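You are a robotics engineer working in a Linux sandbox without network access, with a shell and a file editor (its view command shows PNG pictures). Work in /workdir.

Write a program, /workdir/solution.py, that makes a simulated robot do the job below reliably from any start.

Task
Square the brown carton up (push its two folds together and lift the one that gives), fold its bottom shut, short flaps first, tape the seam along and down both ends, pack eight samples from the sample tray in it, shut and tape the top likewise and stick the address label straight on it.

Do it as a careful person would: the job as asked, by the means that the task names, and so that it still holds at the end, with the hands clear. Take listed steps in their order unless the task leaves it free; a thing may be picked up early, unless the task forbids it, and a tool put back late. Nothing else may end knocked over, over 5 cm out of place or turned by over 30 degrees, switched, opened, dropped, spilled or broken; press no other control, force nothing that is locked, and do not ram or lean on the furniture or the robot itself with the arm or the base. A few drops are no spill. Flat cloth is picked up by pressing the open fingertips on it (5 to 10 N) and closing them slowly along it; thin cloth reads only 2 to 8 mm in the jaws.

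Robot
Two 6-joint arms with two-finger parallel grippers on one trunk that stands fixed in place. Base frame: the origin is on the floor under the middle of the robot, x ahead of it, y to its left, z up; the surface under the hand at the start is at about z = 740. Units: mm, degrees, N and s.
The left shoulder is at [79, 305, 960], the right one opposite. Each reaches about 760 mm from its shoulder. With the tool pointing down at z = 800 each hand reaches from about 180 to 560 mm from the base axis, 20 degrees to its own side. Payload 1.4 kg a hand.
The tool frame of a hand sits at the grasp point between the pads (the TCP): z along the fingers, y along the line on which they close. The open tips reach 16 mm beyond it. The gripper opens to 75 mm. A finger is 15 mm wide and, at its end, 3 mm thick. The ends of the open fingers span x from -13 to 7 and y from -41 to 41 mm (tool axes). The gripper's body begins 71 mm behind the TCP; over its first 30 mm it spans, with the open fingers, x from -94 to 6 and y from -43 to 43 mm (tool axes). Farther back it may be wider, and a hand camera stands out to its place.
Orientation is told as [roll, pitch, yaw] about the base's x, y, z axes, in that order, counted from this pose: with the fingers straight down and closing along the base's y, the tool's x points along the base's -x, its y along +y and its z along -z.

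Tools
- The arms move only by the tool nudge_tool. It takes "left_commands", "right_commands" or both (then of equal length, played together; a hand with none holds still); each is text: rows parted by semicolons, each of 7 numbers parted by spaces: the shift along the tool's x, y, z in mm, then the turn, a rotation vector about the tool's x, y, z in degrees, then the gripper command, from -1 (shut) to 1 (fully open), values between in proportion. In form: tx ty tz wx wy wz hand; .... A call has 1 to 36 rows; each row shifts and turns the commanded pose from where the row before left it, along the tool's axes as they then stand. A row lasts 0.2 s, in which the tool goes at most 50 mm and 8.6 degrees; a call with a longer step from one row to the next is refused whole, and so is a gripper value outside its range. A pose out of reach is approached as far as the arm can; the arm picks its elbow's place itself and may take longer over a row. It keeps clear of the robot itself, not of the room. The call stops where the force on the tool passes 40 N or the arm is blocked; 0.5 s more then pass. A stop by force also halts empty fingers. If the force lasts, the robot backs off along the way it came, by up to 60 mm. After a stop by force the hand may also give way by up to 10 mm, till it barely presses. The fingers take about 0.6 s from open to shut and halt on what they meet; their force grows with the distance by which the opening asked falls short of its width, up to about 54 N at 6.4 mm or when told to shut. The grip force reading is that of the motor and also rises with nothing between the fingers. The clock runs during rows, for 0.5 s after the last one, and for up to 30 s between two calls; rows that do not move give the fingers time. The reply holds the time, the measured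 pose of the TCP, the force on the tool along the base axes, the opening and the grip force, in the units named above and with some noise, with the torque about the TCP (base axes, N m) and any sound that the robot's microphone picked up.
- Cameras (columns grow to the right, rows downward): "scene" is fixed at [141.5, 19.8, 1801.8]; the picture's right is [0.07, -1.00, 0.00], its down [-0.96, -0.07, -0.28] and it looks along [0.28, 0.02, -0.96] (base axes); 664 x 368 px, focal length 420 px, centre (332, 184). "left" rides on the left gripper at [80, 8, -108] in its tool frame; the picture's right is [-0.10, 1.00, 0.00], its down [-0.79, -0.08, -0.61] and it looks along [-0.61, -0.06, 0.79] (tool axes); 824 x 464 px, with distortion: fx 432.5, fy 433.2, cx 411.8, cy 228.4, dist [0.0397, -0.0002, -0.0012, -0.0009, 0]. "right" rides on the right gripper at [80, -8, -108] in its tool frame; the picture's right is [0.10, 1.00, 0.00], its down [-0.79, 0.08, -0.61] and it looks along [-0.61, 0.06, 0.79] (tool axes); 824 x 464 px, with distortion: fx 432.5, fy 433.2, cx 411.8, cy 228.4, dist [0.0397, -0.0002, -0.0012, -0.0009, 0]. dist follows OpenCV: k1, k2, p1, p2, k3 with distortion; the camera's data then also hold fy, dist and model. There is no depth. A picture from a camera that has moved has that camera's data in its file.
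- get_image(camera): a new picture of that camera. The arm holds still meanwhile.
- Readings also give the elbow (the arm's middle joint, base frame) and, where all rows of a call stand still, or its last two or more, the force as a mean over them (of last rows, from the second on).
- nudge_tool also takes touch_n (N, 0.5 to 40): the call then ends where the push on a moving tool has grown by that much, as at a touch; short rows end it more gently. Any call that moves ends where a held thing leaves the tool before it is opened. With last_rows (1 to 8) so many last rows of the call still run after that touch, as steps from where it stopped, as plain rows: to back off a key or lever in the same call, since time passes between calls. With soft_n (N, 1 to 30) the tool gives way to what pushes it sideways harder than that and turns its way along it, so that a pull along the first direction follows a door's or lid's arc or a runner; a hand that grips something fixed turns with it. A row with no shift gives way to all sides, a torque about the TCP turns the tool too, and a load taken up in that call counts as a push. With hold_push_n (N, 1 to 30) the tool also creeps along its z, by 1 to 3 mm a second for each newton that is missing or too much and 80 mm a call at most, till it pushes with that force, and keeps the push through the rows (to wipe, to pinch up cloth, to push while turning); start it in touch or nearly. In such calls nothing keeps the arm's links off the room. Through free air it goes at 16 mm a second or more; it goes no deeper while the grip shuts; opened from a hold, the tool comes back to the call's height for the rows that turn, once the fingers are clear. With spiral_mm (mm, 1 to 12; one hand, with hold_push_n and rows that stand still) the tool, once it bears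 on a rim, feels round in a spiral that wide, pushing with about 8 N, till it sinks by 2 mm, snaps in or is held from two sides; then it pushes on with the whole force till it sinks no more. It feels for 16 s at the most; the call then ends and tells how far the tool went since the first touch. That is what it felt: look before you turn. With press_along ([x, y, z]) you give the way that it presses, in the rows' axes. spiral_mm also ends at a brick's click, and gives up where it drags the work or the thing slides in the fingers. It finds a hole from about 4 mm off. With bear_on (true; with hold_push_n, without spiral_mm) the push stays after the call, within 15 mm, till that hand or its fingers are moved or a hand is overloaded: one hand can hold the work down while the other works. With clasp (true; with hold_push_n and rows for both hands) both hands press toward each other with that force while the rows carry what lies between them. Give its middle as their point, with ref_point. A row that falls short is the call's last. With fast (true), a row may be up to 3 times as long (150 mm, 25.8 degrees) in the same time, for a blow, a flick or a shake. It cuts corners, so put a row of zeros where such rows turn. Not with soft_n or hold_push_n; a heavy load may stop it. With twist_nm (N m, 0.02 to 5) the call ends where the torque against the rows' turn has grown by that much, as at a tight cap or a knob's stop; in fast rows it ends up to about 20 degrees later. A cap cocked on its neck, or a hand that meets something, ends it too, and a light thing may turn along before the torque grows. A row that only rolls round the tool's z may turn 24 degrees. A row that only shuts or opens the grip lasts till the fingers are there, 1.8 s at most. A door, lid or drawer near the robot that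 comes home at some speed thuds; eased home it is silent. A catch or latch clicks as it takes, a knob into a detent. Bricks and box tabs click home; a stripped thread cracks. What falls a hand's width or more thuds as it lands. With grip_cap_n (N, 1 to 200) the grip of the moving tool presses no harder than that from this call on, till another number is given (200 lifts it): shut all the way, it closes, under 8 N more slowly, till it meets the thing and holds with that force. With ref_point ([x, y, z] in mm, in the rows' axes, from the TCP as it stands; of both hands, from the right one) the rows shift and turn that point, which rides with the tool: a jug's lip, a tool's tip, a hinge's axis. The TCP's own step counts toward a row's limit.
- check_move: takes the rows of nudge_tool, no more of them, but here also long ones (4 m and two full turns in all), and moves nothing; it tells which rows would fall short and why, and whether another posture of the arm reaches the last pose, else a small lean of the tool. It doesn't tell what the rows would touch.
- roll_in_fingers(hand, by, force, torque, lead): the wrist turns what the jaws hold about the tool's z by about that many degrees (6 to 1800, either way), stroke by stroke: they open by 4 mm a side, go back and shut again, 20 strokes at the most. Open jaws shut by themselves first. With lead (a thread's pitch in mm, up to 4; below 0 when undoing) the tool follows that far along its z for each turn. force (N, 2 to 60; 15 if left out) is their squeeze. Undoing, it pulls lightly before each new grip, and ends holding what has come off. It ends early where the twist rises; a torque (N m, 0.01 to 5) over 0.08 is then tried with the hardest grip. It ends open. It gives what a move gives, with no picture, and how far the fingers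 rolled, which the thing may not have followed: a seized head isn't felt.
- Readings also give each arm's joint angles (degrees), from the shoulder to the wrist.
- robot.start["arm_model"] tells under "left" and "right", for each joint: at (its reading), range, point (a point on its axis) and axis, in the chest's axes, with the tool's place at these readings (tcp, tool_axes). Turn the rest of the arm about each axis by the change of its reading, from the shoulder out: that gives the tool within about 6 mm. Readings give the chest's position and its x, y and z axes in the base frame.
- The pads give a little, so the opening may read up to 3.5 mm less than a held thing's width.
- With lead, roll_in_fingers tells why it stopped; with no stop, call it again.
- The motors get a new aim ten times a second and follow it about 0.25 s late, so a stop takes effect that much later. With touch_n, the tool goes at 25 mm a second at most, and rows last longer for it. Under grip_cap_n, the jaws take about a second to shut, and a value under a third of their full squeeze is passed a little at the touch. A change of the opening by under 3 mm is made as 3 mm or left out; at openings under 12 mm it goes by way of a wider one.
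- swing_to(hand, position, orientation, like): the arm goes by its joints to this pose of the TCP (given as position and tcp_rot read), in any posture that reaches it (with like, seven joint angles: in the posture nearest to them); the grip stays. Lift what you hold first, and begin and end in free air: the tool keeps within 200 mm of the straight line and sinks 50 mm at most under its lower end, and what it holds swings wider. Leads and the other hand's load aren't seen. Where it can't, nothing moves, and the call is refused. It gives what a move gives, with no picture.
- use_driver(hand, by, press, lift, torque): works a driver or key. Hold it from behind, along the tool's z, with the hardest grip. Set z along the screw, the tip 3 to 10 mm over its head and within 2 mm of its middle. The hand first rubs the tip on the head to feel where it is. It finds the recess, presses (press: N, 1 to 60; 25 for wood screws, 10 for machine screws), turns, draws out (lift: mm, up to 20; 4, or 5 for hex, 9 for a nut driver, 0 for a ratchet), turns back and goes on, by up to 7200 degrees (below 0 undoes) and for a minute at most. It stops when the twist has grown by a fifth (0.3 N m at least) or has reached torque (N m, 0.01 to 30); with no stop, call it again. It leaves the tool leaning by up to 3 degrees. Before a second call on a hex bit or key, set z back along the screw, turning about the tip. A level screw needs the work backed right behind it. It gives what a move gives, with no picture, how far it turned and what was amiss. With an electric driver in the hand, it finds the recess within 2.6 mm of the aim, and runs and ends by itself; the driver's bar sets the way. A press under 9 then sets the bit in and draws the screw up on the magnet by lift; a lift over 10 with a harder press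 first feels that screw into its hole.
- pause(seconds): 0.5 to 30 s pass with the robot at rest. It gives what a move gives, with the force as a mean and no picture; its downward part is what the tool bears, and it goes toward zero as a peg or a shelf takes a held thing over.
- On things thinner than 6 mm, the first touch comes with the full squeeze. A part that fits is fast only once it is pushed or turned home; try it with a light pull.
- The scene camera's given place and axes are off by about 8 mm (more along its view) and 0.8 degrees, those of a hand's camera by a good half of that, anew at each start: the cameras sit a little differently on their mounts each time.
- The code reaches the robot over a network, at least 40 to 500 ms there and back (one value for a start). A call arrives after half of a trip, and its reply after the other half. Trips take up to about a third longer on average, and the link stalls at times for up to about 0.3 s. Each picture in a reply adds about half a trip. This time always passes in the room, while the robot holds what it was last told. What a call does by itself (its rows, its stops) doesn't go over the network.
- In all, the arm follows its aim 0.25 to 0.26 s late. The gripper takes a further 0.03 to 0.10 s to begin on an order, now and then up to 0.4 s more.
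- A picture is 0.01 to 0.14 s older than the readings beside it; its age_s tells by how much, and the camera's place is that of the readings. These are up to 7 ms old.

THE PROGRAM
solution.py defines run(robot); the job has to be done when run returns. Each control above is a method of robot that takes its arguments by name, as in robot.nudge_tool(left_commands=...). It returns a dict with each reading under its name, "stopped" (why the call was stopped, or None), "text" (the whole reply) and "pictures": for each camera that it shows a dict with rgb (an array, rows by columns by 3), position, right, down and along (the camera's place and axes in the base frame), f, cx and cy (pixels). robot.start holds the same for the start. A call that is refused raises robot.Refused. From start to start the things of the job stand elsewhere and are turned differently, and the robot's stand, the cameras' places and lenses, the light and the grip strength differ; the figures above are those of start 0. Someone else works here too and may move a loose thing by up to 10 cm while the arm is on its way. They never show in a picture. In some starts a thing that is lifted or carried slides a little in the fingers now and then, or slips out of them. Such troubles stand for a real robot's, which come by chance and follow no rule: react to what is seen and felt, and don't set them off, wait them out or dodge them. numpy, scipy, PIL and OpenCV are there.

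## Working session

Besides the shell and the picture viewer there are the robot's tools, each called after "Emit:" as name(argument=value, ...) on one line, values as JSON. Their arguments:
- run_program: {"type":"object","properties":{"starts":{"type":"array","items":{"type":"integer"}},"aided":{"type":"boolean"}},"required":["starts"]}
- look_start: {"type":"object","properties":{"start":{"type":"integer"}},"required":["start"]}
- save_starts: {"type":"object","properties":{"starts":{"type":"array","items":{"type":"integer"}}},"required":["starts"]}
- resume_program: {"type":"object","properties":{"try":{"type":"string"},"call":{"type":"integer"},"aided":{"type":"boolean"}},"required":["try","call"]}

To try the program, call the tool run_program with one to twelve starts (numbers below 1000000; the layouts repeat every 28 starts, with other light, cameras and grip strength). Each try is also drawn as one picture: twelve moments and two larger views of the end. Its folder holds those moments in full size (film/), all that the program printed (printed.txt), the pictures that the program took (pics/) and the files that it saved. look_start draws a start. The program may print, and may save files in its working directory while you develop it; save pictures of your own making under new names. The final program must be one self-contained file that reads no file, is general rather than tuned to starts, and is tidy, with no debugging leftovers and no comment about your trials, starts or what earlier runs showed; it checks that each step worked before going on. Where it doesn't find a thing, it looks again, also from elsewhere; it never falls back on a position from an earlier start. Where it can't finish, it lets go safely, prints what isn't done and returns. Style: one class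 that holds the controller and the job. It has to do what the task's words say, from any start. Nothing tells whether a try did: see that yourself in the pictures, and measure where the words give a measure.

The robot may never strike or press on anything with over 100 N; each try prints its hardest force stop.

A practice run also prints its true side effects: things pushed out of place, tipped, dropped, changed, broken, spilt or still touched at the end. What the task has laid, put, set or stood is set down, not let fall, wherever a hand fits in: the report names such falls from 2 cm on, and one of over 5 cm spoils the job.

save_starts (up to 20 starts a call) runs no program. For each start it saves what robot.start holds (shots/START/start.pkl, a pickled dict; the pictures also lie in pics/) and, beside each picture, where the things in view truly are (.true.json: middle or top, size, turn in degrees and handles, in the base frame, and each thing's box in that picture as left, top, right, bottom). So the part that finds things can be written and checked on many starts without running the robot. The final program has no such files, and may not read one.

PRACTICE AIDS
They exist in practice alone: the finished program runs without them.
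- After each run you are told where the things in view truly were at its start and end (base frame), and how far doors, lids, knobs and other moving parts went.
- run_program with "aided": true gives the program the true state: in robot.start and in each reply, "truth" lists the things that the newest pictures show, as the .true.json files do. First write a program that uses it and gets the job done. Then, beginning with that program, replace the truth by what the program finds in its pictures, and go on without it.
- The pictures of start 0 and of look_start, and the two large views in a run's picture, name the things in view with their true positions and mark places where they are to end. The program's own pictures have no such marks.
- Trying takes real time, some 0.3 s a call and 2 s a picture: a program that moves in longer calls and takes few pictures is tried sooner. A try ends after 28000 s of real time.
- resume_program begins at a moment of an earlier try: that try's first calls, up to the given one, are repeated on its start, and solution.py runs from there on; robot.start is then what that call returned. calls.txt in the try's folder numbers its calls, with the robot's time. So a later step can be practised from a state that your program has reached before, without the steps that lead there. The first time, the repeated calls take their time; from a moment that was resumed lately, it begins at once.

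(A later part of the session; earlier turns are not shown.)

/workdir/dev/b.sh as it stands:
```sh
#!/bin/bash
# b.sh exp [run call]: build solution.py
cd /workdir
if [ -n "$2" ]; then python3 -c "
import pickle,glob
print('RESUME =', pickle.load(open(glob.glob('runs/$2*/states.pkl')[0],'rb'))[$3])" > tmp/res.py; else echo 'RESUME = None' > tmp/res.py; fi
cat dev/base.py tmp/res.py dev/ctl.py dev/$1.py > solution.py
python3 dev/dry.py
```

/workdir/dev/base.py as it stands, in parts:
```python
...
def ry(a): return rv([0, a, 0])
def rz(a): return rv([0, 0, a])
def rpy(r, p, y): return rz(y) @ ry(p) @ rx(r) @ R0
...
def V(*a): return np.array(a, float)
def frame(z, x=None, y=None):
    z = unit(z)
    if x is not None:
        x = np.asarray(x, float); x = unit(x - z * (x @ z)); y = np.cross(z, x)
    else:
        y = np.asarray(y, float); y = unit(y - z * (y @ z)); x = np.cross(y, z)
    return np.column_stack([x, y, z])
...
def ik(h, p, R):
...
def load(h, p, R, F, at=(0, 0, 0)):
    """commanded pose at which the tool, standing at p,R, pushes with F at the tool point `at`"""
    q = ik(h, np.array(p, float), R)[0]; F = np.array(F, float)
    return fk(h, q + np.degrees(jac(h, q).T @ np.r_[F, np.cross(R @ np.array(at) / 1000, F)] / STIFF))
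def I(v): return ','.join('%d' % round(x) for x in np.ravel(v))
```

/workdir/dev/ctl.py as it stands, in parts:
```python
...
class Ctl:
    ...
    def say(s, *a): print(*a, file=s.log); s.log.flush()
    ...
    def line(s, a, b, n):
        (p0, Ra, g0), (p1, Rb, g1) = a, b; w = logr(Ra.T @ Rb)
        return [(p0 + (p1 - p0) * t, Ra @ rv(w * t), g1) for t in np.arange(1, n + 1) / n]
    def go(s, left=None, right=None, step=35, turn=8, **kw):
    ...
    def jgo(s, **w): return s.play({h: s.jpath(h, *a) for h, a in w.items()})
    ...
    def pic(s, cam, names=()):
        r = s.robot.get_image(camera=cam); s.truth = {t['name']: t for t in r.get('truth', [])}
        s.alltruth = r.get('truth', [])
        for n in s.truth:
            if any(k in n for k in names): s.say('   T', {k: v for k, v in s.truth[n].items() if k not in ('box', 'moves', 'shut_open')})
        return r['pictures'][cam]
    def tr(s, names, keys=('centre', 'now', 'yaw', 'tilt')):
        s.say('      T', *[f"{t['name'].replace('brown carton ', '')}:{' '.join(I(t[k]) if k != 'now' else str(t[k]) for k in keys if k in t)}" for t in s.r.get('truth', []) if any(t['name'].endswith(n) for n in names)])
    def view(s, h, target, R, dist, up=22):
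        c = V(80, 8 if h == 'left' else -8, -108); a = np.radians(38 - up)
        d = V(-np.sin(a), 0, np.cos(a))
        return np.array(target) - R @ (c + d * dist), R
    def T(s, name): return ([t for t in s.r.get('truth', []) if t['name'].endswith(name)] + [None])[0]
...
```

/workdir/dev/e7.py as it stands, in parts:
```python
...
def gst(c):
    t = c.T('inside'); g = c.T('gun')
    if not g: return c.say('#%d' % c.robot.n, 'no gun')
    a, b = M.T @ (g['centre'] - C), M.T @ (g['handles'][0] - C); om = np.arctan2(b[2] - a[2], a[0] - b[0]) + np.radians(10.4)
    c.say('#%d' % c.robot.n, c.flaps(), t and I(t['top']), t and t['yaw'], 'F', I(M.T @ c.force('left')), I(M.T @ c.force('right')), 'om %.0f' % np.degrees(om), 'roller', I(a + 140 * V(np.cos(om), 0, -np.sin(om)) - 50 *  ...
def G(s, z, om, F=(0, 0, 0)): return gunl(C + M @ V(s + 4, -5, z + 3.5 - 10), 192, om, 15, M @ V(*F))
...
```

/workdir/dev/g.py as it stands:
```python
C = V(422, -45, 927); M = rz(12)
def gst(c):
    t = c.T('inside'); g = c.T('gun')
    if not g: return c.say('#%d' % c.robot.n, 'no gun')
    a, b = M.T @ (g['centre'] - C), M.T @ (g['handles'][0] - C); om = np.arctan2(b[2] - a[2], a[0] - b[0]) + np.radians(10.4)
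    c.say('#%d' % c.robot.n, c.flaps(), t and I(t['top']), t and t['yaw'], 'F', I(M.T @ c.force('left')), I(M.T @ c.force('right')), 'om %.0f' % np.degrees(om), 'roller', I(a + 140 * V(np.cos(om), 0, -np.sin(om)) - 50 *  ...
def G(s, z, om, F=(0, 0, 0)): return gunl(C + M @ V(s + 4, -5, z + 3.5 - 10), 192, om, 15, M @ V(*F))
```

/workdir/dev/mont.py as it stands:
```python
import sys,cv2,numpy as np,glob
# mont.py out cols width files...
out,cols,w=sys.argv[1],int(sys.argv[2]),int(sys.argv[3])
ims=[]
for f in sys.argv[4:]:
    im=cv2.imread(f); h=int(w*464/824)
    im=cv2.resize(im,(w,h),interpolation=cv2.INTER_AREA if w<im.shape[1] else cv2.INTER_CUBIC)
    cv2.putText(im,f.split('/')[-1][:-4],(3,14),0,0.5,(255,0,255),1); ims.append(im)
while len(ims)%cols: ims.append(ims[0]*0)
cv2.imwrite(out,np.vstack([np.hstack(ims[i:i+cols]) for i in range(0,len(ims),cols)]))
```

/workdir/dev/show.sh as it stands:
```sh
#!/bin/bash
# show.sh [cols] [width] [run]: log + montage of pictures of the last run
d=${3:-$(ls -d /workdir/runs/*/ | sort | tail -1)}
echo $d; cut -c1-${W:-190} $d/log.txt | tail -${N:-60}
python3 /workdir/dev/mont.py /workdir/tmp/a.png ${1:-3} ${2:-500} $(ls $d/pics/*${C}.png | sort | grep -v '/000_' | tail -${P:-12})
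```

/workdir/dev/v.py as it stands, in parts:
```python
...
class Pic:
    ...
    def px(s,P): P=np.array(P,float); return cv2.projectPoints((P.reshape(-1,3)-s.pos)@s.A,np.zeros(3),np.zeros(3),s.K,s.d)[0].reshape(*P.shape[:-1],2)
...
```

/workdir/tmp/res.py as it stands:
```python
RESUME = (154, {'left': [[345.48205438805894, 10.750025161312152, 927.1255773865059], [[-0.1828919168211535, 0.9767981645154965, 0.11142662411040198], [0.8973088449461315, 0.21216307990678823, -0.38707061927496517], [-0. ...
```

View /workdir/tmp/a.png

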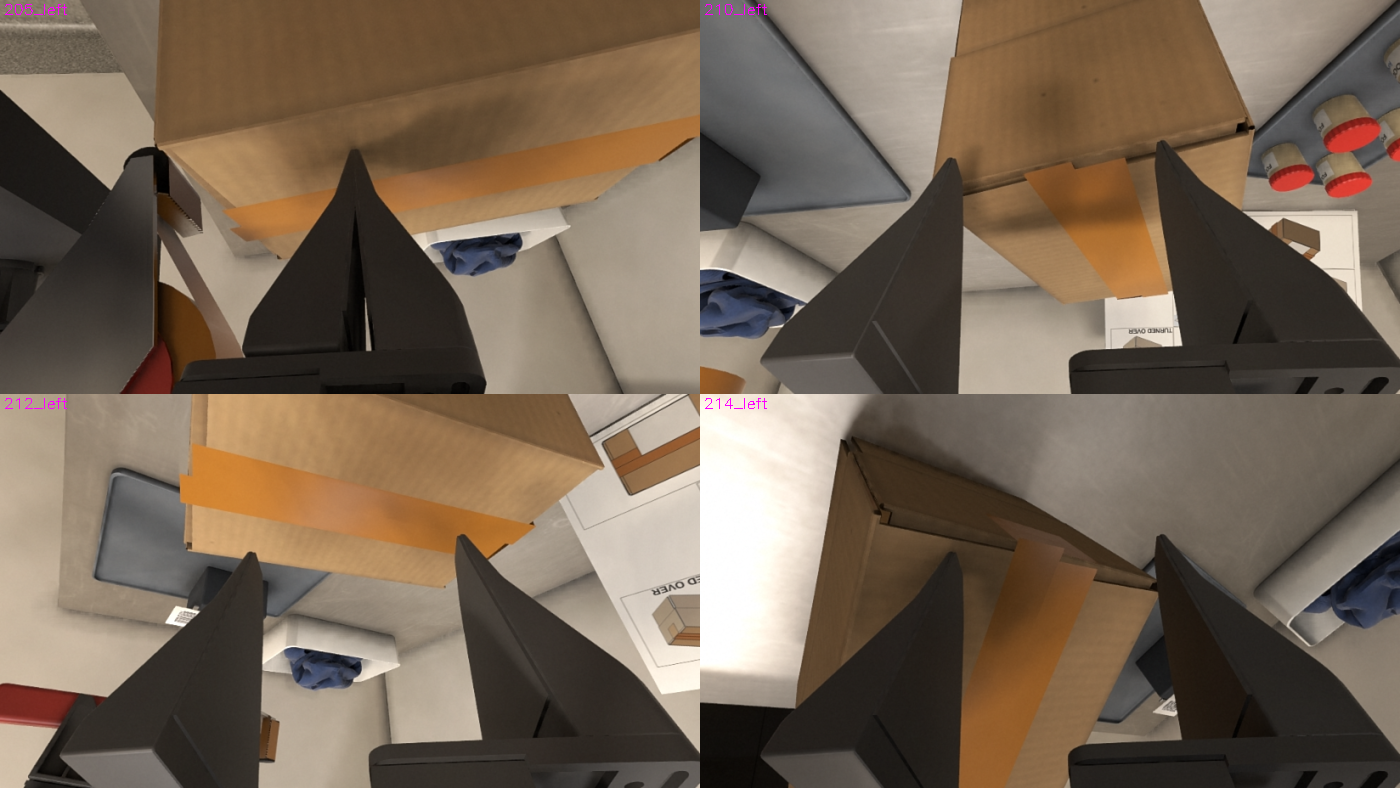

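```bash
cd /workdir; cat > tmp/t.py <<'EOF'
exec(open('/workdir/dev/v.py').read())
C = V(422, -45, 930.5); M = rz(12); out=[]; k=4
for fn,s0 in (('039_start25/pics/180',-43),('039_start25/pics/177',16)):
    p=Pic(f'/workdir/runs/{fn}_left.png')
    S,Z=np.meshgrid(np.arange(s0-80,s0+70,1/k),np.arange(120,-20,-1/k)); P=C+np.dstack([S,0*S+26,Z])@M.T
    u=p.px(P).astype(np.float32); im=cv2.remap(p.im,u[...,0],u[...,1],cv2.INTER_CUBIC); im=(255*(im/255)**0.7).astype(np.uint8)
    for x in range(-80,70,20): cv2.line(im,((x+80)*k,0),((x+80)*k,999),(255,0,0),1); cv2.putText(im,str(x),((x+80)*k,12),0,.45,(0,0,255))
    for z in range(0,120,20): cv2.line(im,(0,(120-z)*k),(999,(120-z)*k),(255,0,0),1); cv2.putText(im,str(z),(0,(120-z)*k),0,.45,(0,0,255))
    out.append(im)
cv2.imwrite('/workdir/tmp/a.png',np.hstack(out))
EOF
python3 tmp/t.py
```

```text
(no output)
```

View /workdir/tmp/a.png

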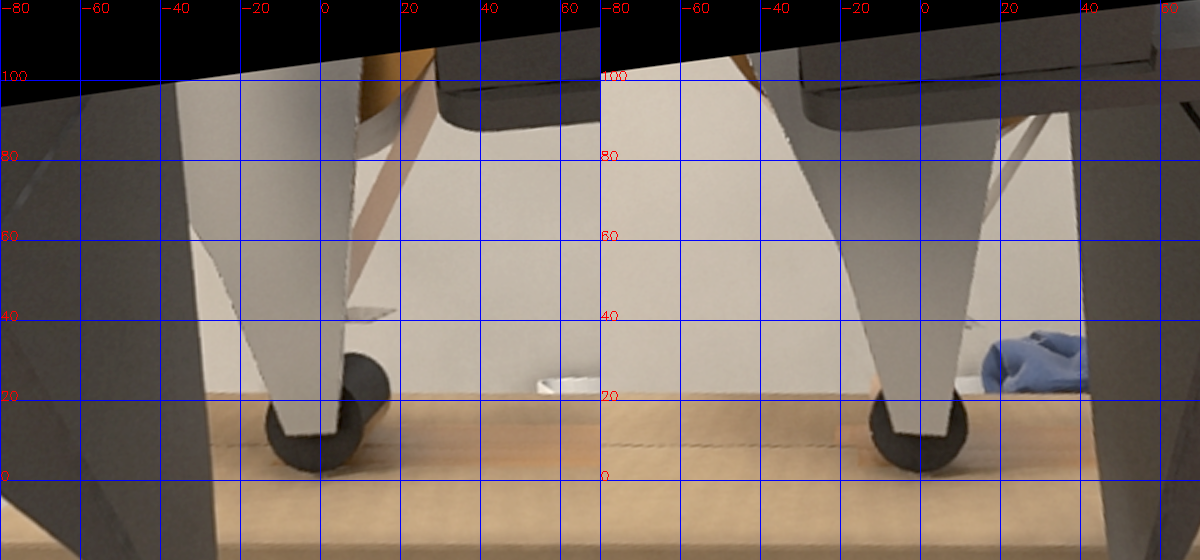

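```bash
cd /workdir
(cat dev/h.py dev/g.py; cat <<'EOF'
def run(robot):
    c = Ctl(robot); c.quiet = True
    def B(s, y, z, F=0, g=-1, k=60): R = M @ ry(-5) @ frame(V(0, -np.cos(np.radians(k)), -np.sin(np.radians(k))), x=V(0, 1, -1)); return load('left', C + M @ V(s, y, z) - R @ V(0, 0, 16), R, (0, 0, -F), (0, 0, 16)) + (g,)
    c.go(left=[B(40, 130, 30), B(40, 40, 25), B(40, 40, 6), B(40, 40, 6, 14)], step=8); c.pic('scene'); gst(c)
    for w in ((-108, 12, 44, (-2, 0, -5)), (-135, 14, 42, (-1, 0, 0)), (-135, 0, 40, (0, 0, 0)), (-125, 0, 38, (5, 0, 0)), (-125, -20, 38, (7, 0, -1)), (-125, -45, 38, (7, 0, -1))):
        c.go(right=G(*w), step=5); gst(c)
    for om in (42, 46, 50):
        c.go(right=G(-125, -45, om, (6, 0, -1)), step=5, turn=2); gst(c)
    c.go(right=G(-165, -45, 50), step=5); gst(c)
    c.go(right=G(-165, 50, 45), left=(c.cmd['left'][0] + V(0, 0, 50),)); gst(c)
    c.jgo(right=(V(300, -385, 1000), rpy(0, -15, 0)))
    for tgt, R, d in ((V(-140, 0, -10), rpy(0, -25, 0), 220),):
        c.jgo(left=(*c.view('left', C + M @ tgt, R, d, 12), 1)); c.pic('left')
    c.pic('scene')
EOF
) > dev/e7.py; dev/b.sh e7 039 141
```

```text
dry ok
```

Emit:
resume_program(try="039_start25", call=141, aided=true)

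```text
start 25: the program ran to its end; ended at 347 s after 17 calls; force stops 0; side effects: fs gun is still touched; picture: runs/043_start25/film.png
truly, at the start (base frame, mm): brown carton middle [400.0, -1.0, 742.0], turned -90.0 degrees; sample middle [501.0, 221.0, 768.0], turned 72.0 degrees; brown carton inside top [350.0, -1.0, 818.0], turned -90.0 degrees; sample middle [457.0, 327.0, 768.0], turned 68.0 degrees; sample middle [383.0, 354.0, 768.0], turned 82.0 degrees; sample middle [575.0, 195.0, 768.0], turned 58.0 degrees; sample middle [355.0, 275.0, 768.0], turned 75.0 degrees; sample middle [428.0, 248.0, 768.0], turned 61.0 degrees; sample middle [530.0, 300.0, 768.0], turned 79.0 degrees; sample middle [603.0, 274.0, 768.0], turned 65.0 degrees; address label middle [435.0, -514.0, 820.0], turned -90.0 degrees; brown carton front bottom flap middle [306.0, -1.0, 742.0], turned to 0.0 degrees (shut 90.0, open 0.0); brown carton left bottom flap middle [310.0, 34.0, 748.0], turned to 0.0 degrees (shut 90.0, open 0.0); brown carton back bottom flap middle [306.0, -151.0, 751.0], turned to 0.0 degrees (shut 90.0, open 0.0); brown carton left wall middle [400.0, 34.0, 748.0], turned to 2.0 degrees (shut 90.0, open 0.0); sample tray middle [479.0, 274.0, 746.0], turned 70.0 degrees
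truly, at the end (base frame, mm): brown carton middle [401.0, 32.0, 871.0], turned -162.0 degrees; sample middle [501.0, 221.0, 768.0], turned 72.0 degrees; brown carton inside top [424.0, -41.0, 921.0], turned -162.0 degrees; sample middle [457.0, 327.0, 768.0], turned 68.0 degrees; sample middle [383.0, 354.0, 768.0], turned 82.0 degrees; sample middle [575.0, 195.0, 768.0], turned 58.0 degrees; sample middle [355.0, 275.0, 768.0], turned 75.0 degrees; sample middle [428.0, 248.0, 768.0], turned 61.0 degrees; sample middle [530.0, 300.0, 768.0], turned 79.0 degrees; sample middle [603.0, 274.0, 768.0], turned 65.0 degrees; address label middle [435.0, -514.0, 820.0], turned -90.0 degrees; red tape gun middle [381.0, -365.0, 993.0], turned -1.0 degrees; brown carton right bottom flap middle [352.0, -66.0, 921.0], turned to 92.9 degrees (shut 90.0, open 0.0); brown carton right wall middle [315.0, -77.0, 871.0], turned to 87.4 degrees (shut 90.0, open 0.0); brown carton front bottom flap middle [412.0, -4.0, 927.0], turned to 90.4 degrees (shut 90.0, open 0.0); brown carton back bottom flap middle [430.0, -80.0, 927.0], turned to 90.4 degrees (shut 90.0, open 0.0)
truly, parts that move: brown carton front bottom flap turns from 90 (shut) to 0 (open) degrees: 0 at the start, 0 to 90.4 on the way, 90.4 at the end; brown carton left bottom flap turns from 90 (shut) to 0 (open) degrees: 0 at the start, 0 to 92.4 on the way, 92.3 at the end; brown carton back bottom flap turns from 90 (shut) to 0 (open) degrees: 0 at the start, 0 to 90.4 on the way, 90.4 at the end; brown carton left wall turns from 90 (shut) to 0 (open) degrees: 2 at the start, 2 to 87.4 on the way, 87.4 at the end; brown carton right bottom flap turns from 90 (shut) to 0 (open) degrees: 93 at the start,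 92.9 to 93 on the way, 92.9 at the end; brown carton front top flap turns from 90 (shut) to 0 (open) degrees: 0.9 at the start, 0.9 to 0.9 on the way, 0.9 at the end; brown carton right wall turns from 90 (shut) to 0 (open) degrees: 87.4 at the start, 87.4 to 87.4 on the way, 87.4 at the end
```

```bash
cd /workdir; W=230 P=2 N=40 dev/show.sh 2 700
```

```text
/workdir/runs/043_start25/
#143 fb:90 lb:92 bb:90 rb:93 422,-45,921 -168.0 F -2,1,14 1,-1,8 om 48 roller -99,0,11
#144 fb:90 lb:92 bb:90 422,-45,921 -168.0 F -1,2,13 0,0,3 om 43 roller -108,0,12
#145 fb:90 lb:92 bb:90 422,-45,921 -168.0 F -1,1,15 1,1,-3 om 44 roller -142,-3,4
#146 fb:90 lb:92 bb:90 422,-45,921 -168.0 F -2,1,15 0,0,-3 om 41 roller -139,-3,-9
#147 fb:90 lb:92 bb:90 428,-48,921 -165.0 F -1,1,13 -5,1,-5 om 39 roller -125,-4,-10 heard: rip
#148 fb:90 lb:92 bb:90 431,-48,921 -164.0 F 0,0,13 -5,-1,-3 om 38 roller -122,-5,-28 heard: rip
#149 fb:90 lb:92 bb:90 431,-48,921 -164.0 F -1,1,14 -5,-2,-3 om 39 roller -123,-5,-55 heard: rip
#150 fb:90 lb:92 bb:90 431,-48,921 -164.0 F 0,1,13 -5,2,-6 om 42 roller -122,-4,-54
#151 fb:90 lb:92 bb:90 431,-48,921 -164.0 F -1,0,13 -5,1,-6 om 46 roller -121,-4,-54
#152 fb:90 lb:92 bb:90 431,-48,921 -164.0 F 0,-1,13 -7,0,-5 om 50 roller -123,-4,-53 heard: snap
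#153 fb:90 lb:92 bb:90 431,-48,921 -164.0 F -1,1,14 1,-1,-4 om 50 roller -162,-4,-53
#154 fb:90 lb:92 bb:90 rb:93 424,-41,921 -162.0 F 0,2,0 0,1,-6 om 45 roller -166,-3,41
```

View /workdir/tmp/a.png

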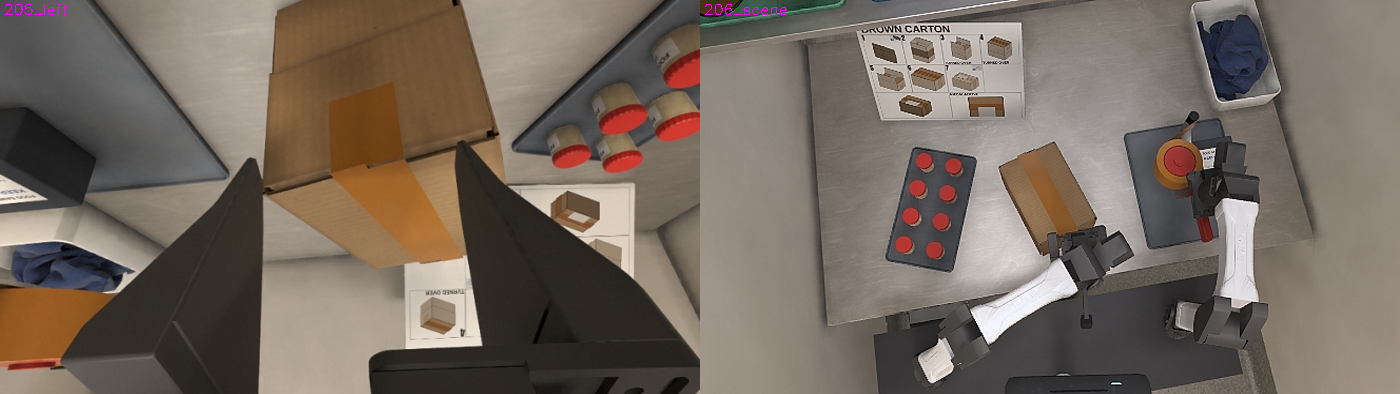

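```bash
cd /workdir; cp dev/e7.py dev/e15.py
(cat dev/h.py dev/g.py; cat <<'EOF'
def run(robot):
    c = Ctl(robot); R = rpy(0, -15, 0); p = V(332, -385, 772); c.pic('scene')
    def st(): c.tr(['gun'], ('centre', 'yaw', 'tilt', 'handles'))
    def W(z, f=4.6): return load('right', p + V(0, 0, z), R, (0, 0, f), R.T @ V(103, 17, -6))
    c.go(right=W(30), step=20); st(); c.go(right=W(0), step=5); st(); c.go(right=W(0, 0), step=5); st()
    c.go(right=(p, R, 0.4)); c.go(right=(p + V(0, 0, 120), R, 1), left=(V(300, 200, 1000), rpy(0, -15, 0))); st(); c.quiet = True
    for tgt, R, d in (((400, -514, 820), rpy(0, -15, 0), 220), ((385, -514, 820), rpy(0, -50, 0), 200), ((385, -514, 820), rpy(0, -45, -80), 220), ((385, -514, 820), rpy(0, -30, 60), 220)):
        c.jgo(right=(*c.view('right', tgt, R, d, 12), 1)); c.pic('right', ['label'] if d == 200 else [])
EOF
) > dev/e7.py; dev/b.sh e7 043 155
```

```text
dry ok
```

Emit:
resume_program(try="043_start25", call=155, aided=true)

```text
start 25: the program ran to its end; ended at 367 s after 14 calls; force stops 0; side effects: none; picture: runs/044_start25/film.png
truly, at the start (base frame, mm): brown carton middle [400.0, -1.0, 742.0], turned -90.0 degrees; sample middle [501.0, 221.0, 768.0], turned 72.0 degrees; brown carton inside top [350.0, -1.0, 818.0], turned -90.0 degrees; sample middle [457.0, 327.0, 768.0], turned 68.0 degrees; sample middle [383.0, 354.0, 768.0], turned 82.0 degrees; sample middle [575.0, 195.0, 768.0], turned 58.0 degrees; sample middle [355.0, 275.0, 768.0], turned 75.0 degrees; sample middle [428.0, 248.0, 768.0], turned 61.0 degrees; sample middle [530.0, 300.0, 768.0], turned 79.0 degrees; sample middle [603.0, 274.0, 768.0], turned 65.0 degrees; address label middle [435.0,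 -514.0, 820.0], turned -90.0 degrees; brown carton front bottom flap middle [306.0, -1.0, 742.0], turned to 0.0 degrees (shut 90.0, open 0.0); brown carton left bottom flap middle [310.0, 34.0, 748.0], turned to 0.0 degrees (shut 90.0, open 0.0); brown carton back bottom flap middle [306.0, -151.0, 751.0], turned to 0.0 degrees (shut 90.0, open 0.0); brown carton left wall middle [400.0, 34.0, 748.0], turned to 2.0 degrees (shut 90.0, open 0.0); sample tray middle [479.0, 274.0, 746.0], turned 70.0 degrees
truly, at the end (base frame, mm): brown carton middle [401.0, 32.0, 871.0], turned -162.0 degrees; sample middle [501.0, 221.0, 768.0], turned 72.0 degrees; brown carton inside top [424.0, -41.0, 921.0], turned -162.0 degrees; sample middle [457.0, 327.0, 768.0], turned 68.0 degrees; sample middle [383.0, 354.0, 768.0], turned 82.0 degrees; sample middle [575.0, 195.0, 768.0], turned 58.0 degrees; sample middle [530.0, 300.0, 768.0], turned 79.0 degrees; sample middle [603.0, 274.0, 768.0], turned 65.0 degrees; address label middle [435.0, -514.0, 820.0], turned -90.0 degrees; label feeder middle [461.0, -514.0, 782.0], turned -90.0 degrees; tape gun tray middle [430.0, -441.0, 746.0], turned -90.0 degrees; brown carton front bottom flap middle [412.0, -4.0, 927.0], turned to 90.4 degrees (shut 90.0, open 0.0); red tape gun middle [428.0, -368.0, 774.0], turned 0.0 degrees; brown carton right bottom flap middle [352.0, -66.0, 921.0], turned to 92.9 degrees (shut 90.0, open 0.0); brown carton front top flap middle [401.0, 31.0, 778.0], turned to 1.7 degrees (shut 90.0, open 0.0); brown carton left bottom flap middle [491.0, -18.0, 922.0], turned to 92.3 degrees (shut 90.0, open 0.0)
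truly, parts that move: brown carton front bottom flap turns from 90 (shut) to 0 (open) degrees: 0 at the start, 0 to 90.4 on the way, 90.4 at the end; brown carton left bottom flap turns from 90 (shut) to 0 (open) degrees: 0 at the start, 0 to 92.4 on the way, 92.3 at the end; brown carton back bottom flap turns from 90 (shut) to 0 (open) degrees: 0 at the start, 0 to 90.4 on the way, 90.4 at the end; brown carton left wall turns from 90 (shut) to 0 (open) degrees: 2 at the start, 2 to 87.4 on the way, 87.4 at the end; brown carton right bottom flap turns from 90 (shut) to 0 (open) degrees: 93 at the start, 92.9 to 93 on the way, 92.9 at the end; brown carton front top flap turns from 90 (shut) to 0 (open) degrees: 0.9 at the start, 0.9 to 1.7 on the way, 1.7 at the end
```

```bash
cd /workdir; W=230 P=4 N=40 dev/show.sh 2 824
```

```text
/workdir/runs/044_start25/
#157 r 331,-386,802 0,-15,0 e -13,0,-4 0,3,0 F 1,-1,-4 w22 
      T red tape gun:426,-368,802 0 1 332,-385,804
#158 r 334,-386,772 0,-15,0 e -11,0,-3 0,2,0 F -4,-1,4 w22 
      T red tape gun:428,-368,774 0 0 335,-385,775
#159 r 332,-386,771 0,-15,0 e 0,-1,-1 0,0,0 F -4,-1,5 w22 
      T red tape gun:428,-368,774 0 0 334,-385,774
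#160 r 331,-385,770 0,-15,0 e -1,0,-2 0,0,0 F 0,0,1 w53 
#161 l 301,198,1000 0,-15,0 e 1,-2,0 0,0,0 F 1,-1,0 w0 
#161 r 332,-385,889 0,-15,0 e 0,0,-3 0,0,0 F 0,1,0 w75 
      T red tape gun:428,-368,774 0 0 335,-385,774
   T {'name': 'address label', 'centre': [435.0, -514.0, 820.0], 'size': [76.0, 114.0, 0.0], 'yaw': -90.0, 'tilt': 0, 'foot_top_z': [819.0, 821.0]}
   T {'name': 'label feeder', 'centre': [461.0, -514.0, 782.0], 'size': [120.0, 118.0, 75.0], 'yaw': -90.0, 'tilt': 0, 'foot_top_z': [745.0, 820.0]}
```

View /workdir/tmp/a.png

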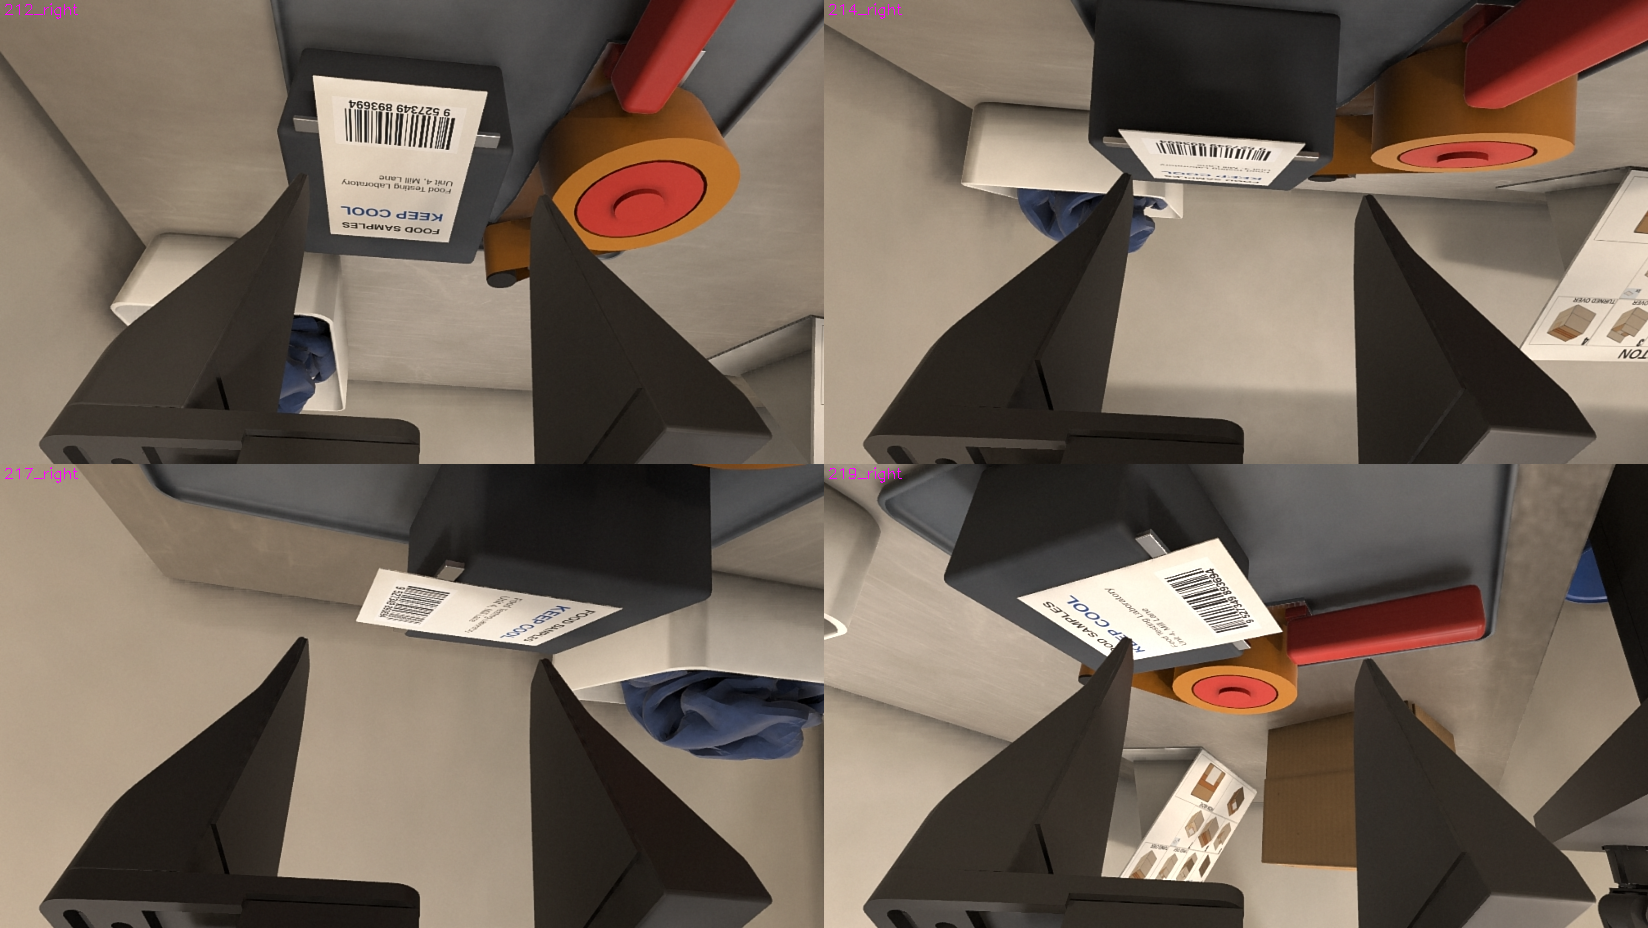

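```bash
cd /workdir; cat > tmp/t.py <<'EOF'
exec(open('/workdir/dev/base.py').read())
LY=pickle.load(open('/workdir/dev/layouts.pkl','rb'))
def rng(ok):
    out=[];
    for a in ok:
        if out and a-out[-1][1]<=5: out[-1][1]=a
        else: out.append([a,a])
    return out
Ls=sorted({tuple(l['address label']['centre']) for l in (LY.values() if isinstance(LY,dict) else LY) if 'address label' in l})
pts=[V(*l)+V(-45,0,0) for l in Ls]+[V(380,-90,868),V(380,-20,868),V(470,-70,868)]
for p in pts:
    s=I(p)
    for tilt in (0,15):
      for sg in (1,-1):
        ok=[hd for hd in range(-180,180,5) if ik('right',p,frame(rz(hd)@ry(tilt)@V(1,0,0),y=V(0,0,sg)))[1]>2]
        s+=f' | t{tilt} y{sg}: {rng(ok)}'
    print(s)
print([ (k,) for k in LY[0]])
D=np.array([sorted(np.hypot(s[0]-60,s[1]-300) for s in [x['centre'] if isinstance(x,dict) else x for x in l['samples']]) for l in (LY.values() if isinstance(LY,dict) else LY) if len(l['samples'])==8]); print(len(D),D.min(0),np.median(D,0),D.max(0))
EOF
python3 tmp/t.py
```

```text
340,-514,820 | t0 y1: [] | t0 y-1: [] | t15 y1: [[-10, 45]] | t15 y-1: [[-120, -65]]
340,-464,820 | t0 y1: [] | t0 y-1: [] | t15 y1: [[-120, -120], [0, 50]] | t15 y-1: [[-110, -60], [60, 60]]
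340,-414,820 | t0 y1: [[-85, -85]] | t0 y-1: [[40, 40]] | t15 y1: [[-115, -110], [10, 60]] | t15 y-1: [[-105, -55], [65, 70]]
340,-364,820 | t0 y1: [[-80, -75]] | t0 y-1: [[50, 50]] | t15 y1: [[-105, -100], [25, 70]] | t15 y-1: [[-100, -50], [75, 80]]
381,-384,820 | t0 y1: [] | t0 y-1: [] | t15 y1: [[-105, -105], [15, 65]] | t15 y-1: [[-95, -45], [75, 75]]
390,-564,820 | t0 y1: [] | t0 y-1: [[-100, -100]] | t15 y1: [[-80, -75], [-20, 40]] | t15 y-1: [[-115, -55], [-5, 5]]
390,-514,820 | t0 y1: [] | t0 y-1: [] | t15 y1: [[-75, -75], [-10, 45]] | t15 y-1: [[-110, -55], [10, 10]]
390,-464,820 | t0 y1: [] | t0 y-1: [] | t15 y1: [[0, 55]] | t15 y-1: [[-105, -55], [15, 15]]
390,-414,820 | t0 y1: [] | t0 y-1: [] | t15 y1: [[10, 60]] | t15 y-1: [[-100, -50]]
390,-364,820 | t0 y1: [] | t0 y-1: [] | t15 y1: [[20, 70]] | t15 y-1: [[-90, -40], [80, 80]]
440,-514,820 | t0 y1: [[30, 30]] | t0 y-1: [[-90, -90]] | t15 y1: [[-75, -60], [-15, 45]] | t15 y-1: [[-105, -40], [5, 15]]
440,-414,820 | t0 y1: [] | t0 y-1: [] | t15 y1: [[-60, -55], [5, 60]] | t15 y-1: [[-95, -40], [25, 25]]
440,-364,820 | t0 y1: [] | t0 y-1: [] | t15 y1: [[-50, -50], [15, 70]] | t15 y-1: [[-90, -35], [30, 30]]
490,-514,820 | t0 y1: [[20, 35]] | t0 y-1: [[-90, -70]] | t15 y1: [[-70, 45]] | t15 y-1: [[-100, 20]]
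490,-464,820 | t0 y1: [[30, 40]] | t0 y-1: [[-85, -75]] | t15 y1: [[-65, -45], [-20, 55]] | t15 y-1: [[-95, -20], [0, 25]]
490,-414,820 | t0 y1: [[40, 45]] | t0 y-1: [[-75, -70]] | t15 y1: [[-60, -45], [-5, 60]] | t15 y-1: [[-90, -25], [15, 30]]
490,-364,820 | t0 y1: [[50, 50]] | t0 y-1: [[-70, -70]] | t15 y1: [[-50, -40], [5, 70]] | t15 y-1: [[-85, -20], [25, 35]]
380,-90,868 | t0 y1: [] | t0 y-1: [] | t15 y1: [[-10, -5], [45, 110]] | t15 y-1: [[-45, 25], [70, 75]]
380,-20,868 | t0 y1: [[95, 100]] | t0 y-1: [[-20, -15]] | t15 y1: [[0, 115]] | t15 y-1: [[-35, 85]]
470,-70,868 | t0 y1: [[70, 90]] | t0 y-1: [[-35, -10]] | t15 y1: [[-15, 105]] | t15 y-1: [[-45, 75]]
[('brown carton',), ('samples',), ('brown carton inside',), ('address label',), ('brown carton front bottom flap',), ('brown carton left bottom flap',), ('brown carton back bottom flap',), ('brown carton left wall',), ('brown carton back wall',)]
28 [186.  244.4 254.4 299.7 327.2 362.8 401.1 412.8] [302.2 333.1 367.2 401.3 429.6 460.8 494.5 519.4] [399.  444.1 466.9 500.9 544.8 559.9 622.  635.9]
```

```bash
cd /workdir; python3 - <<'EOF'
s=open('tmp/t.py').read()
s=s.replace("for tilt in (0,15)","for tilt in (15,20,25,30)").replace("for sg in (1,-1)","for sg in (1,)").replace("frame(rz(hd)@ry(tilt)@V(1,0,0),y=V(0,0,sg))","rz(12*(p[2]>850))@ry(tilt)@frame(rz(hd)@V(1,0,0),y=V(0,0,sg))").replace("range(-180,180,5)","range(-30,95,5)")
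exec(s[:s.index("print([ (k,)")])
EOF
```

```text
340,-514,820 | t15 y1: [[-10, 40]] | t20 y1: [[-15, 40]] | t25 y1: [[-20, 45]] | t30 y1: [[-20, 45]]
340,-464,820 | t15 y1: [[0, 45]] | t20 y1: [[-5, 45]] | t25 y1: [[-5, 50]] | t30 y1: [[-5, 50]]
340,-414,820 | t15 y1: [[10, 50]] | t20 y1: [[10, 55]] | t25 y1: [[10, 55]] | t30 y1: [[5, 60]]
340,-364,820 | t15 y1: [[20, 60]] | t20 y1: [[20, 60]] | t25 y1: [[20, 65]] | t30 y1: [[20, 65]]
381,-384,820 | t15 y1: [[15, 55]] | t20 y1: [[10, 60]] | t25 y1: [[5, 60]] | t30 y1: [[5, 60]]
390,-564,820 | t15 y1: [[-20, 35]] | t20 y1: [[-30, 35]] | t25 y1: [[-30, 40]] | t30 y1: [[-30, 40]]
390,-514,820 | t15 y1: [[-10, 40]] | t20 y1: [[-20, 45]] | t25 y1: [[-30, 45]] | t30 y1: [[-30, 45]]
390,-464,820 | t15 y1: [[0, 45]] | t20 y1: [[-10, 50]] | t25 y1: [[-20, 50]] | t30 y1: [[-20, 50]]
390,-414,820 | t15 y1: [[10, 55]] | t20 y1: [[0, 55]] | t25 y1: [[-5, 55]] | t30 y1: [[-5, 60]]
390,-364,820 | t15 y1: [[20, 60]] | t20 y1: [[10, 60]] | t25 y1: [[10, 65]] | t30 y1: [[5, 65]]
440,-514,820 | t15 y1: [[-15, 45]] | t20 y1: [[-30, 45]] | t25 y1: [[-30, 45]] | t30 y1: [[-30, 45]]
440,-414,820 | t15 y1: [[5, 55]] | t20 y1: [[-10, 55]] | t25 y1: [[-30, 55]] | t30 y1: [[-30, 60]]
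440,-364,820 | t15 y1: [[15, 60]] | t20 y1: [[0, 60]] | t25 y1: [[-30, 65]] | t30 y1: [[-30, 65]]
490,-514,820 | t15 y1: [[-30, 45]] | t20 y1: [[-30, 45]] | t25 y1: [[-30, 45]] | t30 y1: [[-30, 45]]
490,-464,820 | t15 y1: [[-15, 50]] | t20 y1: [[-30, 50]] | t25 y1: [[-30, 50]] | t30 y1: [[-30, 50]]
490,-414,820 | t15 y1: [[-5, 55]] | t20 y1: [[-30, 55]] | t25 y1: [[-30, 55]] | t30 y1: [[-30, 55]]
490,-364,820 | t15 y1: [[5, 60]] | t20 y1: [[-30, 60]] | t25 y1: [[-30, 65]] | t30 y1: [[-30, 65]]
380,-90,868 | t15 y1: [[-25, -15], [45, 80]] | t20 y1: [[-20, -15], [25, 80]] | t25 y1: [[-20, -5], [25, 80]] | t30 y1: [[-15, 80]]
380,-20,868 | t15 y1: [[-20, 15], [45, 90]] | t20 y1: [[-15, 90]] | t25 y1: [[-10, 90]] | t30 y1: [[-5, 85]]
470,-70,868 | t15 y1: [[-30, 80]] | t20 y1: [[-30, 80]] | t25 y1: [[-30, 80]] | t30 y1: [[-25, 80]]
```

```bash
cd /workdir
(cat dev/h.py; cat <<'EOF'
def LR(yaw=0, tilt=20, hd=30): return rz(yaw) @ ry(tilt) @ frame(rz(hd) @ V(1, 0, 0), y=V(0, 0, 1))
def run(robot):
    c = Ctl(robot); R = LR(); tip = V(378 + 14, -514, 820 - 4); p = tip - R @ V(0, 0, 16)
    def st(): c.tr(['label'], ('centre', 'yaw', 'tilt', 'foot_top_z'))
    c.jgo(right=(p + V(-45, -25, 40), R, -0.2)); c.pic('scene'); c.go(right=(p + V(-35, -20, 0), R, -0.2)); c.pic('right')
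    c.go(right=(p, R), step=8); st(); c.go(right=(p, R, -1), grip_cap_n=15); st(); c.pic('right')
    c.go(right=(p + V(0, 0, 15), R), step=4); st(); c.pic('right')
    c.go(right=(p + V(0, 0, 40), R), step=4); st()
    c.go(right=(p + V(0, 0, 90), R), step=8); st(); c.pic('right')
    c.go(right=(V(380, -400, 1020), R)); c.jgo(right=(V(360, -90, 1000), LR(18))); st()
    c.jgo(left=(*c.view('left', (410, -70, 980), rpy(0, -45, -72), 260, 18), 1)); c.pic('left'); c.pic('right')
EOF
) > dev/e7.py; dev/b.sh e7 044 161
```

```text
dry ok
```

Emit:
resume_program(try="044_start25", call=161, aided=true)

```text
start 25: the program ran to its end; ended at 379 s after 17 calls; force stops 0; side effects: fs label is still touched; picture: runs/045_start25/film.png
truly, at the start (base frame, mm): brown carton middle [400.0, -1.0, 742.0], turned -90.0 degrees; sample middle [501.0, 221.0, 768.0], turned 72.0 degrees; brown carton inside top [350.0, -1.0, 818.0], turned -90.0 degrees; sample middle [457.0, 327.0, 768.0], turned 68.0 degrees; sample middle [383.0, 354.0, 768.0], turned 82.0 degrees; sample middle [575.0, 195.0, 768.0], turned 58.0 degrees; sample middle [355.0, 275.0, 768.0], turned 75.0 degrees; sample middle [428.0, 248.0, 768.0], turned 61.0 degrees; sample middle [530.0, 300.0, 768.0], turned 79.0 degrees; sample middle [603.0, 274.0, 768.0], turned 65.0 degrees; address label middle [435.0, -514.0, 820.0], turned -90.0 degrees; brown carton front bottom flap middle [306.0, -1.0, 742.0], turned to 0.0 degrees (shut 90.0, open 0.0); brown carton left bottom flap middle [310.0, 34.0, 748.0], turned to 0.0 degrees (shut 90.0, open 0.0); brown carton back bottom flap middle [306.0, -151.0, 751.0], turned to 0.0 degrees (shut 90.0, open 0.0); brown carton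 left wall middle [400.0, 34.0, 748.0], turned to 2.0 degrees (shut 90.0, open 0.0); sample tray middle [479.0, 274.0, 746.0], turned 70.0 degrees
truly, at the end (base frame, mm): brown carton middle [398.0, 39.0, 871.0], turned -160.0 degrees; sample middle [501.0, 221.0, 768.0], turned 72.0 degrees; brown carton inside top [424.0, -34.0, 921.0], turned -160.0 degrees; sample middle [457.0, 327.0, 768.0], turned 68.0 degrees; sample middle [383.0, 354.0, 768.0], turned 82.0 degrees; sample middle [575.0, 195.0, 768.0], turned 58.0 degrees; sample middle [428.0, 248.0, 768.0], turned 61.0 degrees; sample middle [530.0, 300.0, 768.0], turned 79.0 degrees; sample middle [603.0, 274.0, 768.0], turned 65.0 degrees; address label middle [404.0, -71.0, 969.0], turned -70.0 degrees; brown carton right bottom flap middle [352.0, -61.0, 921.0], turned to 92.9 degrees (shut 90.0, open 0.0); brown carton back bottom flap middle [431.0, -72.0, 927.0], turned to 90.4 degrees (shut 90.0, open 0.0); brown carton front bottom flap middle [411.0, 3.0, 927.0], turned to 90.4 degrees (shut 90.0, open 0.0); brown carton right wall middle [315.0, -73.0, 871.0], turned to 87.4 degrees (shut 90.0, open 0.0); brown carton back wall middle [444.0, -108.0, 871.0], turned to 92.6 degrees (shut 90.0, open 0.0); brown carton left bottom flap middle [489.0, -8.0, 922.0], turned to 92.3 degrees (shut 90.0, open 0.0)
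truly, parts that move: brown carton front bottom flap turns from 90 (shut) to 0 (open) degrees: 0 at the start, 0 to 90.4 on the way, 90.4 at the end; brown carton left bottom flap turns from 90 (shut) to 0 (open) degrees: 0 at the start, 0 to 92.3 on the way, 92.3 at the end; brown carton back bottom flap turns from 90 (shut) to 0 (open) degrees: 0 at the start, 0 to 90.4 on the way, 90.4 at the end; brown carton left wall turns from 90 (shut) to 0 (open) degrees: 2 at the start, 2 to 2 on the way, 2 at the end; brown carton right bottom flap turns from 90 (shut) to 0 (open) degrees: 92.9 at the start, 92.9 to 92.9 on the way, 92.9 at the end; brown carton front top flap turns from 90 (shut) to 0 (open) degrees: 1.7 at the start, 1.7 to 1.7 on the way, 1.7 at the end; brown carton right wall turns from 90 (shut) to 0 (open) degrees: 87.4 at the start, 87.4 to 87.4 on the way, 87.4 at the end; brown carton back wall turns from 90 (shut) to 0 (open) degrees: 92.6 at the start, 92.6 to 92.6 on the way, 92.6 at the end
```

```bash
cd /workdir; W=230 P=6 N=40 dev/show.sh 3 550
```

```text
/workdir/runs/045_start25/
#162 r 332,-547,859 72,10,-62 e -2,0,-2 0,0,0 F 0,-1,0 w30 
#164 r 343,-542,819 72,10,-61 e -1,0,-1 0,0,0 F -1,2,2 w30 
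#166 r 377,-522,817 72,10,-61 e -2,0,-4 0,0,0 F 0,-3,-2 w30 
      T address label:435,-514,820 -90 0 819,821
#167 r 378,-522,821 73,10,-62 e -1,0,0 0,-1,0 F -1,-2,1 w5 
      T address label:435,-514,823 -90 0 820,825
#169 r 377,-523,823 70,9,-62 e -2,-1,-12 -2,1,0 F 2,-2,-5 w6 
      T address label:435,-514,824 -90 0 820,827
#171 r 376,-527,831 66,6,-61 e -3,-5,-30 -6,4,1 F 6,-2,-14 w6 
      T address label:435,-516,828 -88 2 821,835
#172 r 378,-522,906 72,10,-62 e -1,0,-5 -1,0,0 F 1,-2,-1 w0 
      T address label:434,-514,881 -88 34 851,910
#174 r 379,-399,1019 73,10,-61 e -1,1,-1 0,0,0 F 1,-3,0 w0 
#175 r 360,-91,998 72,10,-44 e 0,-1,-2 0,0,0 F 2,0,0 w0 
      T address label:405,-71,970 -70 34 941,1000
#176 l 370,26,1070 0,-45,-71 e -1,1,0 0,0,0 F -1,1,0 w75 
```

View /workdir/tmp/a.png

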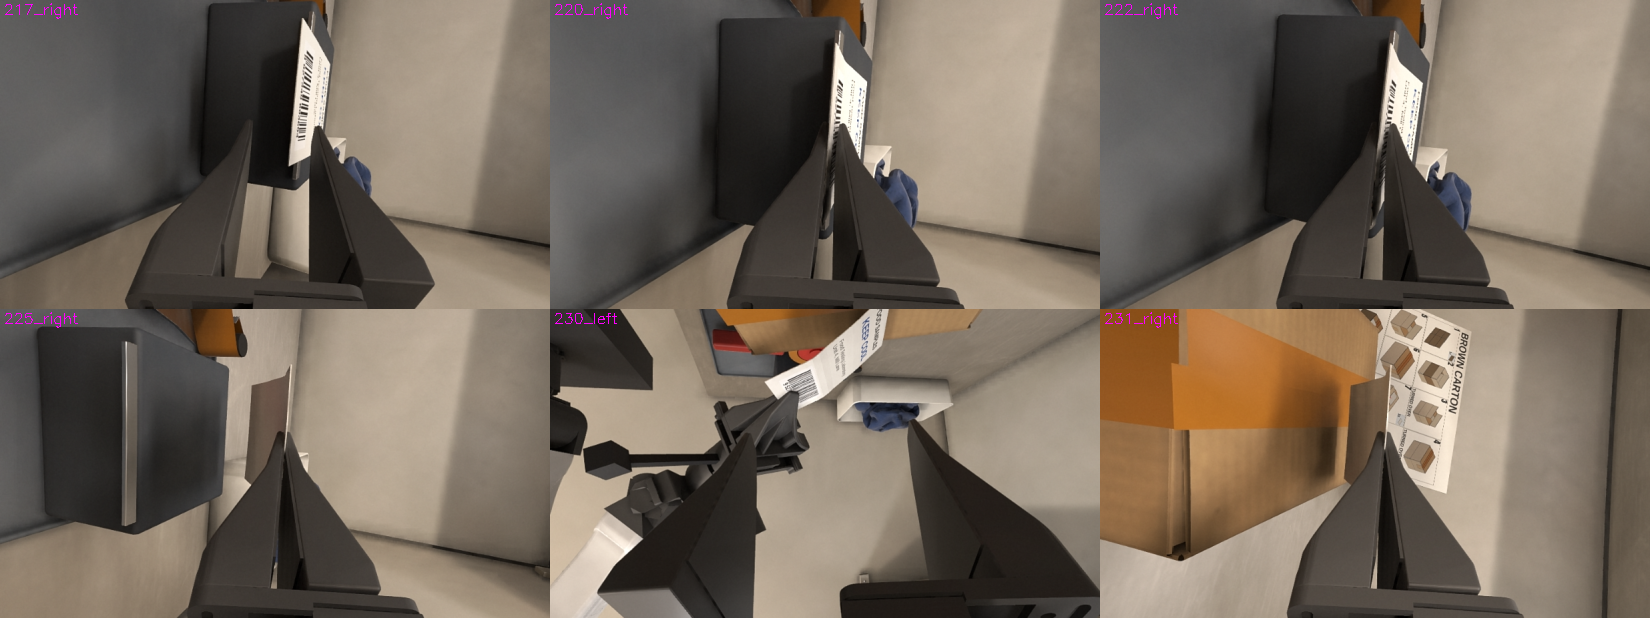

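```bash
cd /workdir; cp dev/e7.py dev/e16.py
(cat dev/h.py; cat <<'EOF'
def LR(yaw=0, tilt=20, hd=30): return rz(yaw) @ ry(tilt) @ frame(rz(hd) @ V(1, 0, 0), y=V(0, 0, 1))
def run(robot):
    c = Ctl(robot); C = V(424, -34, 930.5); M = rz(20); c.pic('scene')
    def st():
        t = c.T('label'); c.say('     label', I(M.T @ (t['centre'] - C)), t['yaw'], t['tilt'], t['foot_top_z']); c.tr(['inside'], ('top', 'yaw'))
    def P(s, z, g=-1, tilt=24, y=-34): R = LR(18, tilt); return C + M @ V(s, y, z - 3.7) - R @ V(0, 0, 16), R, g
    c.go(left=(*c.view('left', C + M @ V(-10, -34, 10), rpy(0, -40, -70), 260, 8), 1))
    for s, z in ((-26, 70), (-26, 52), (-33, 35), (-40, 20), (-43, 8)):
        c.go(right=P(s, z), step=4); st()
        if z in (35, 8): c.pic('left'); c.pic('scene')
    c.go(right=P(-43, 11, -0.7)); st(); c.pic('left'); c.pic('scene')
    c.go(right=P(-70, 14, -0.7, y=-45), step=4); st(); c.pic('left'); c.pic('scene')
EOF
) > dev/e7.py; dev/b.sh e7 045 178
```

```text
dry ok
```

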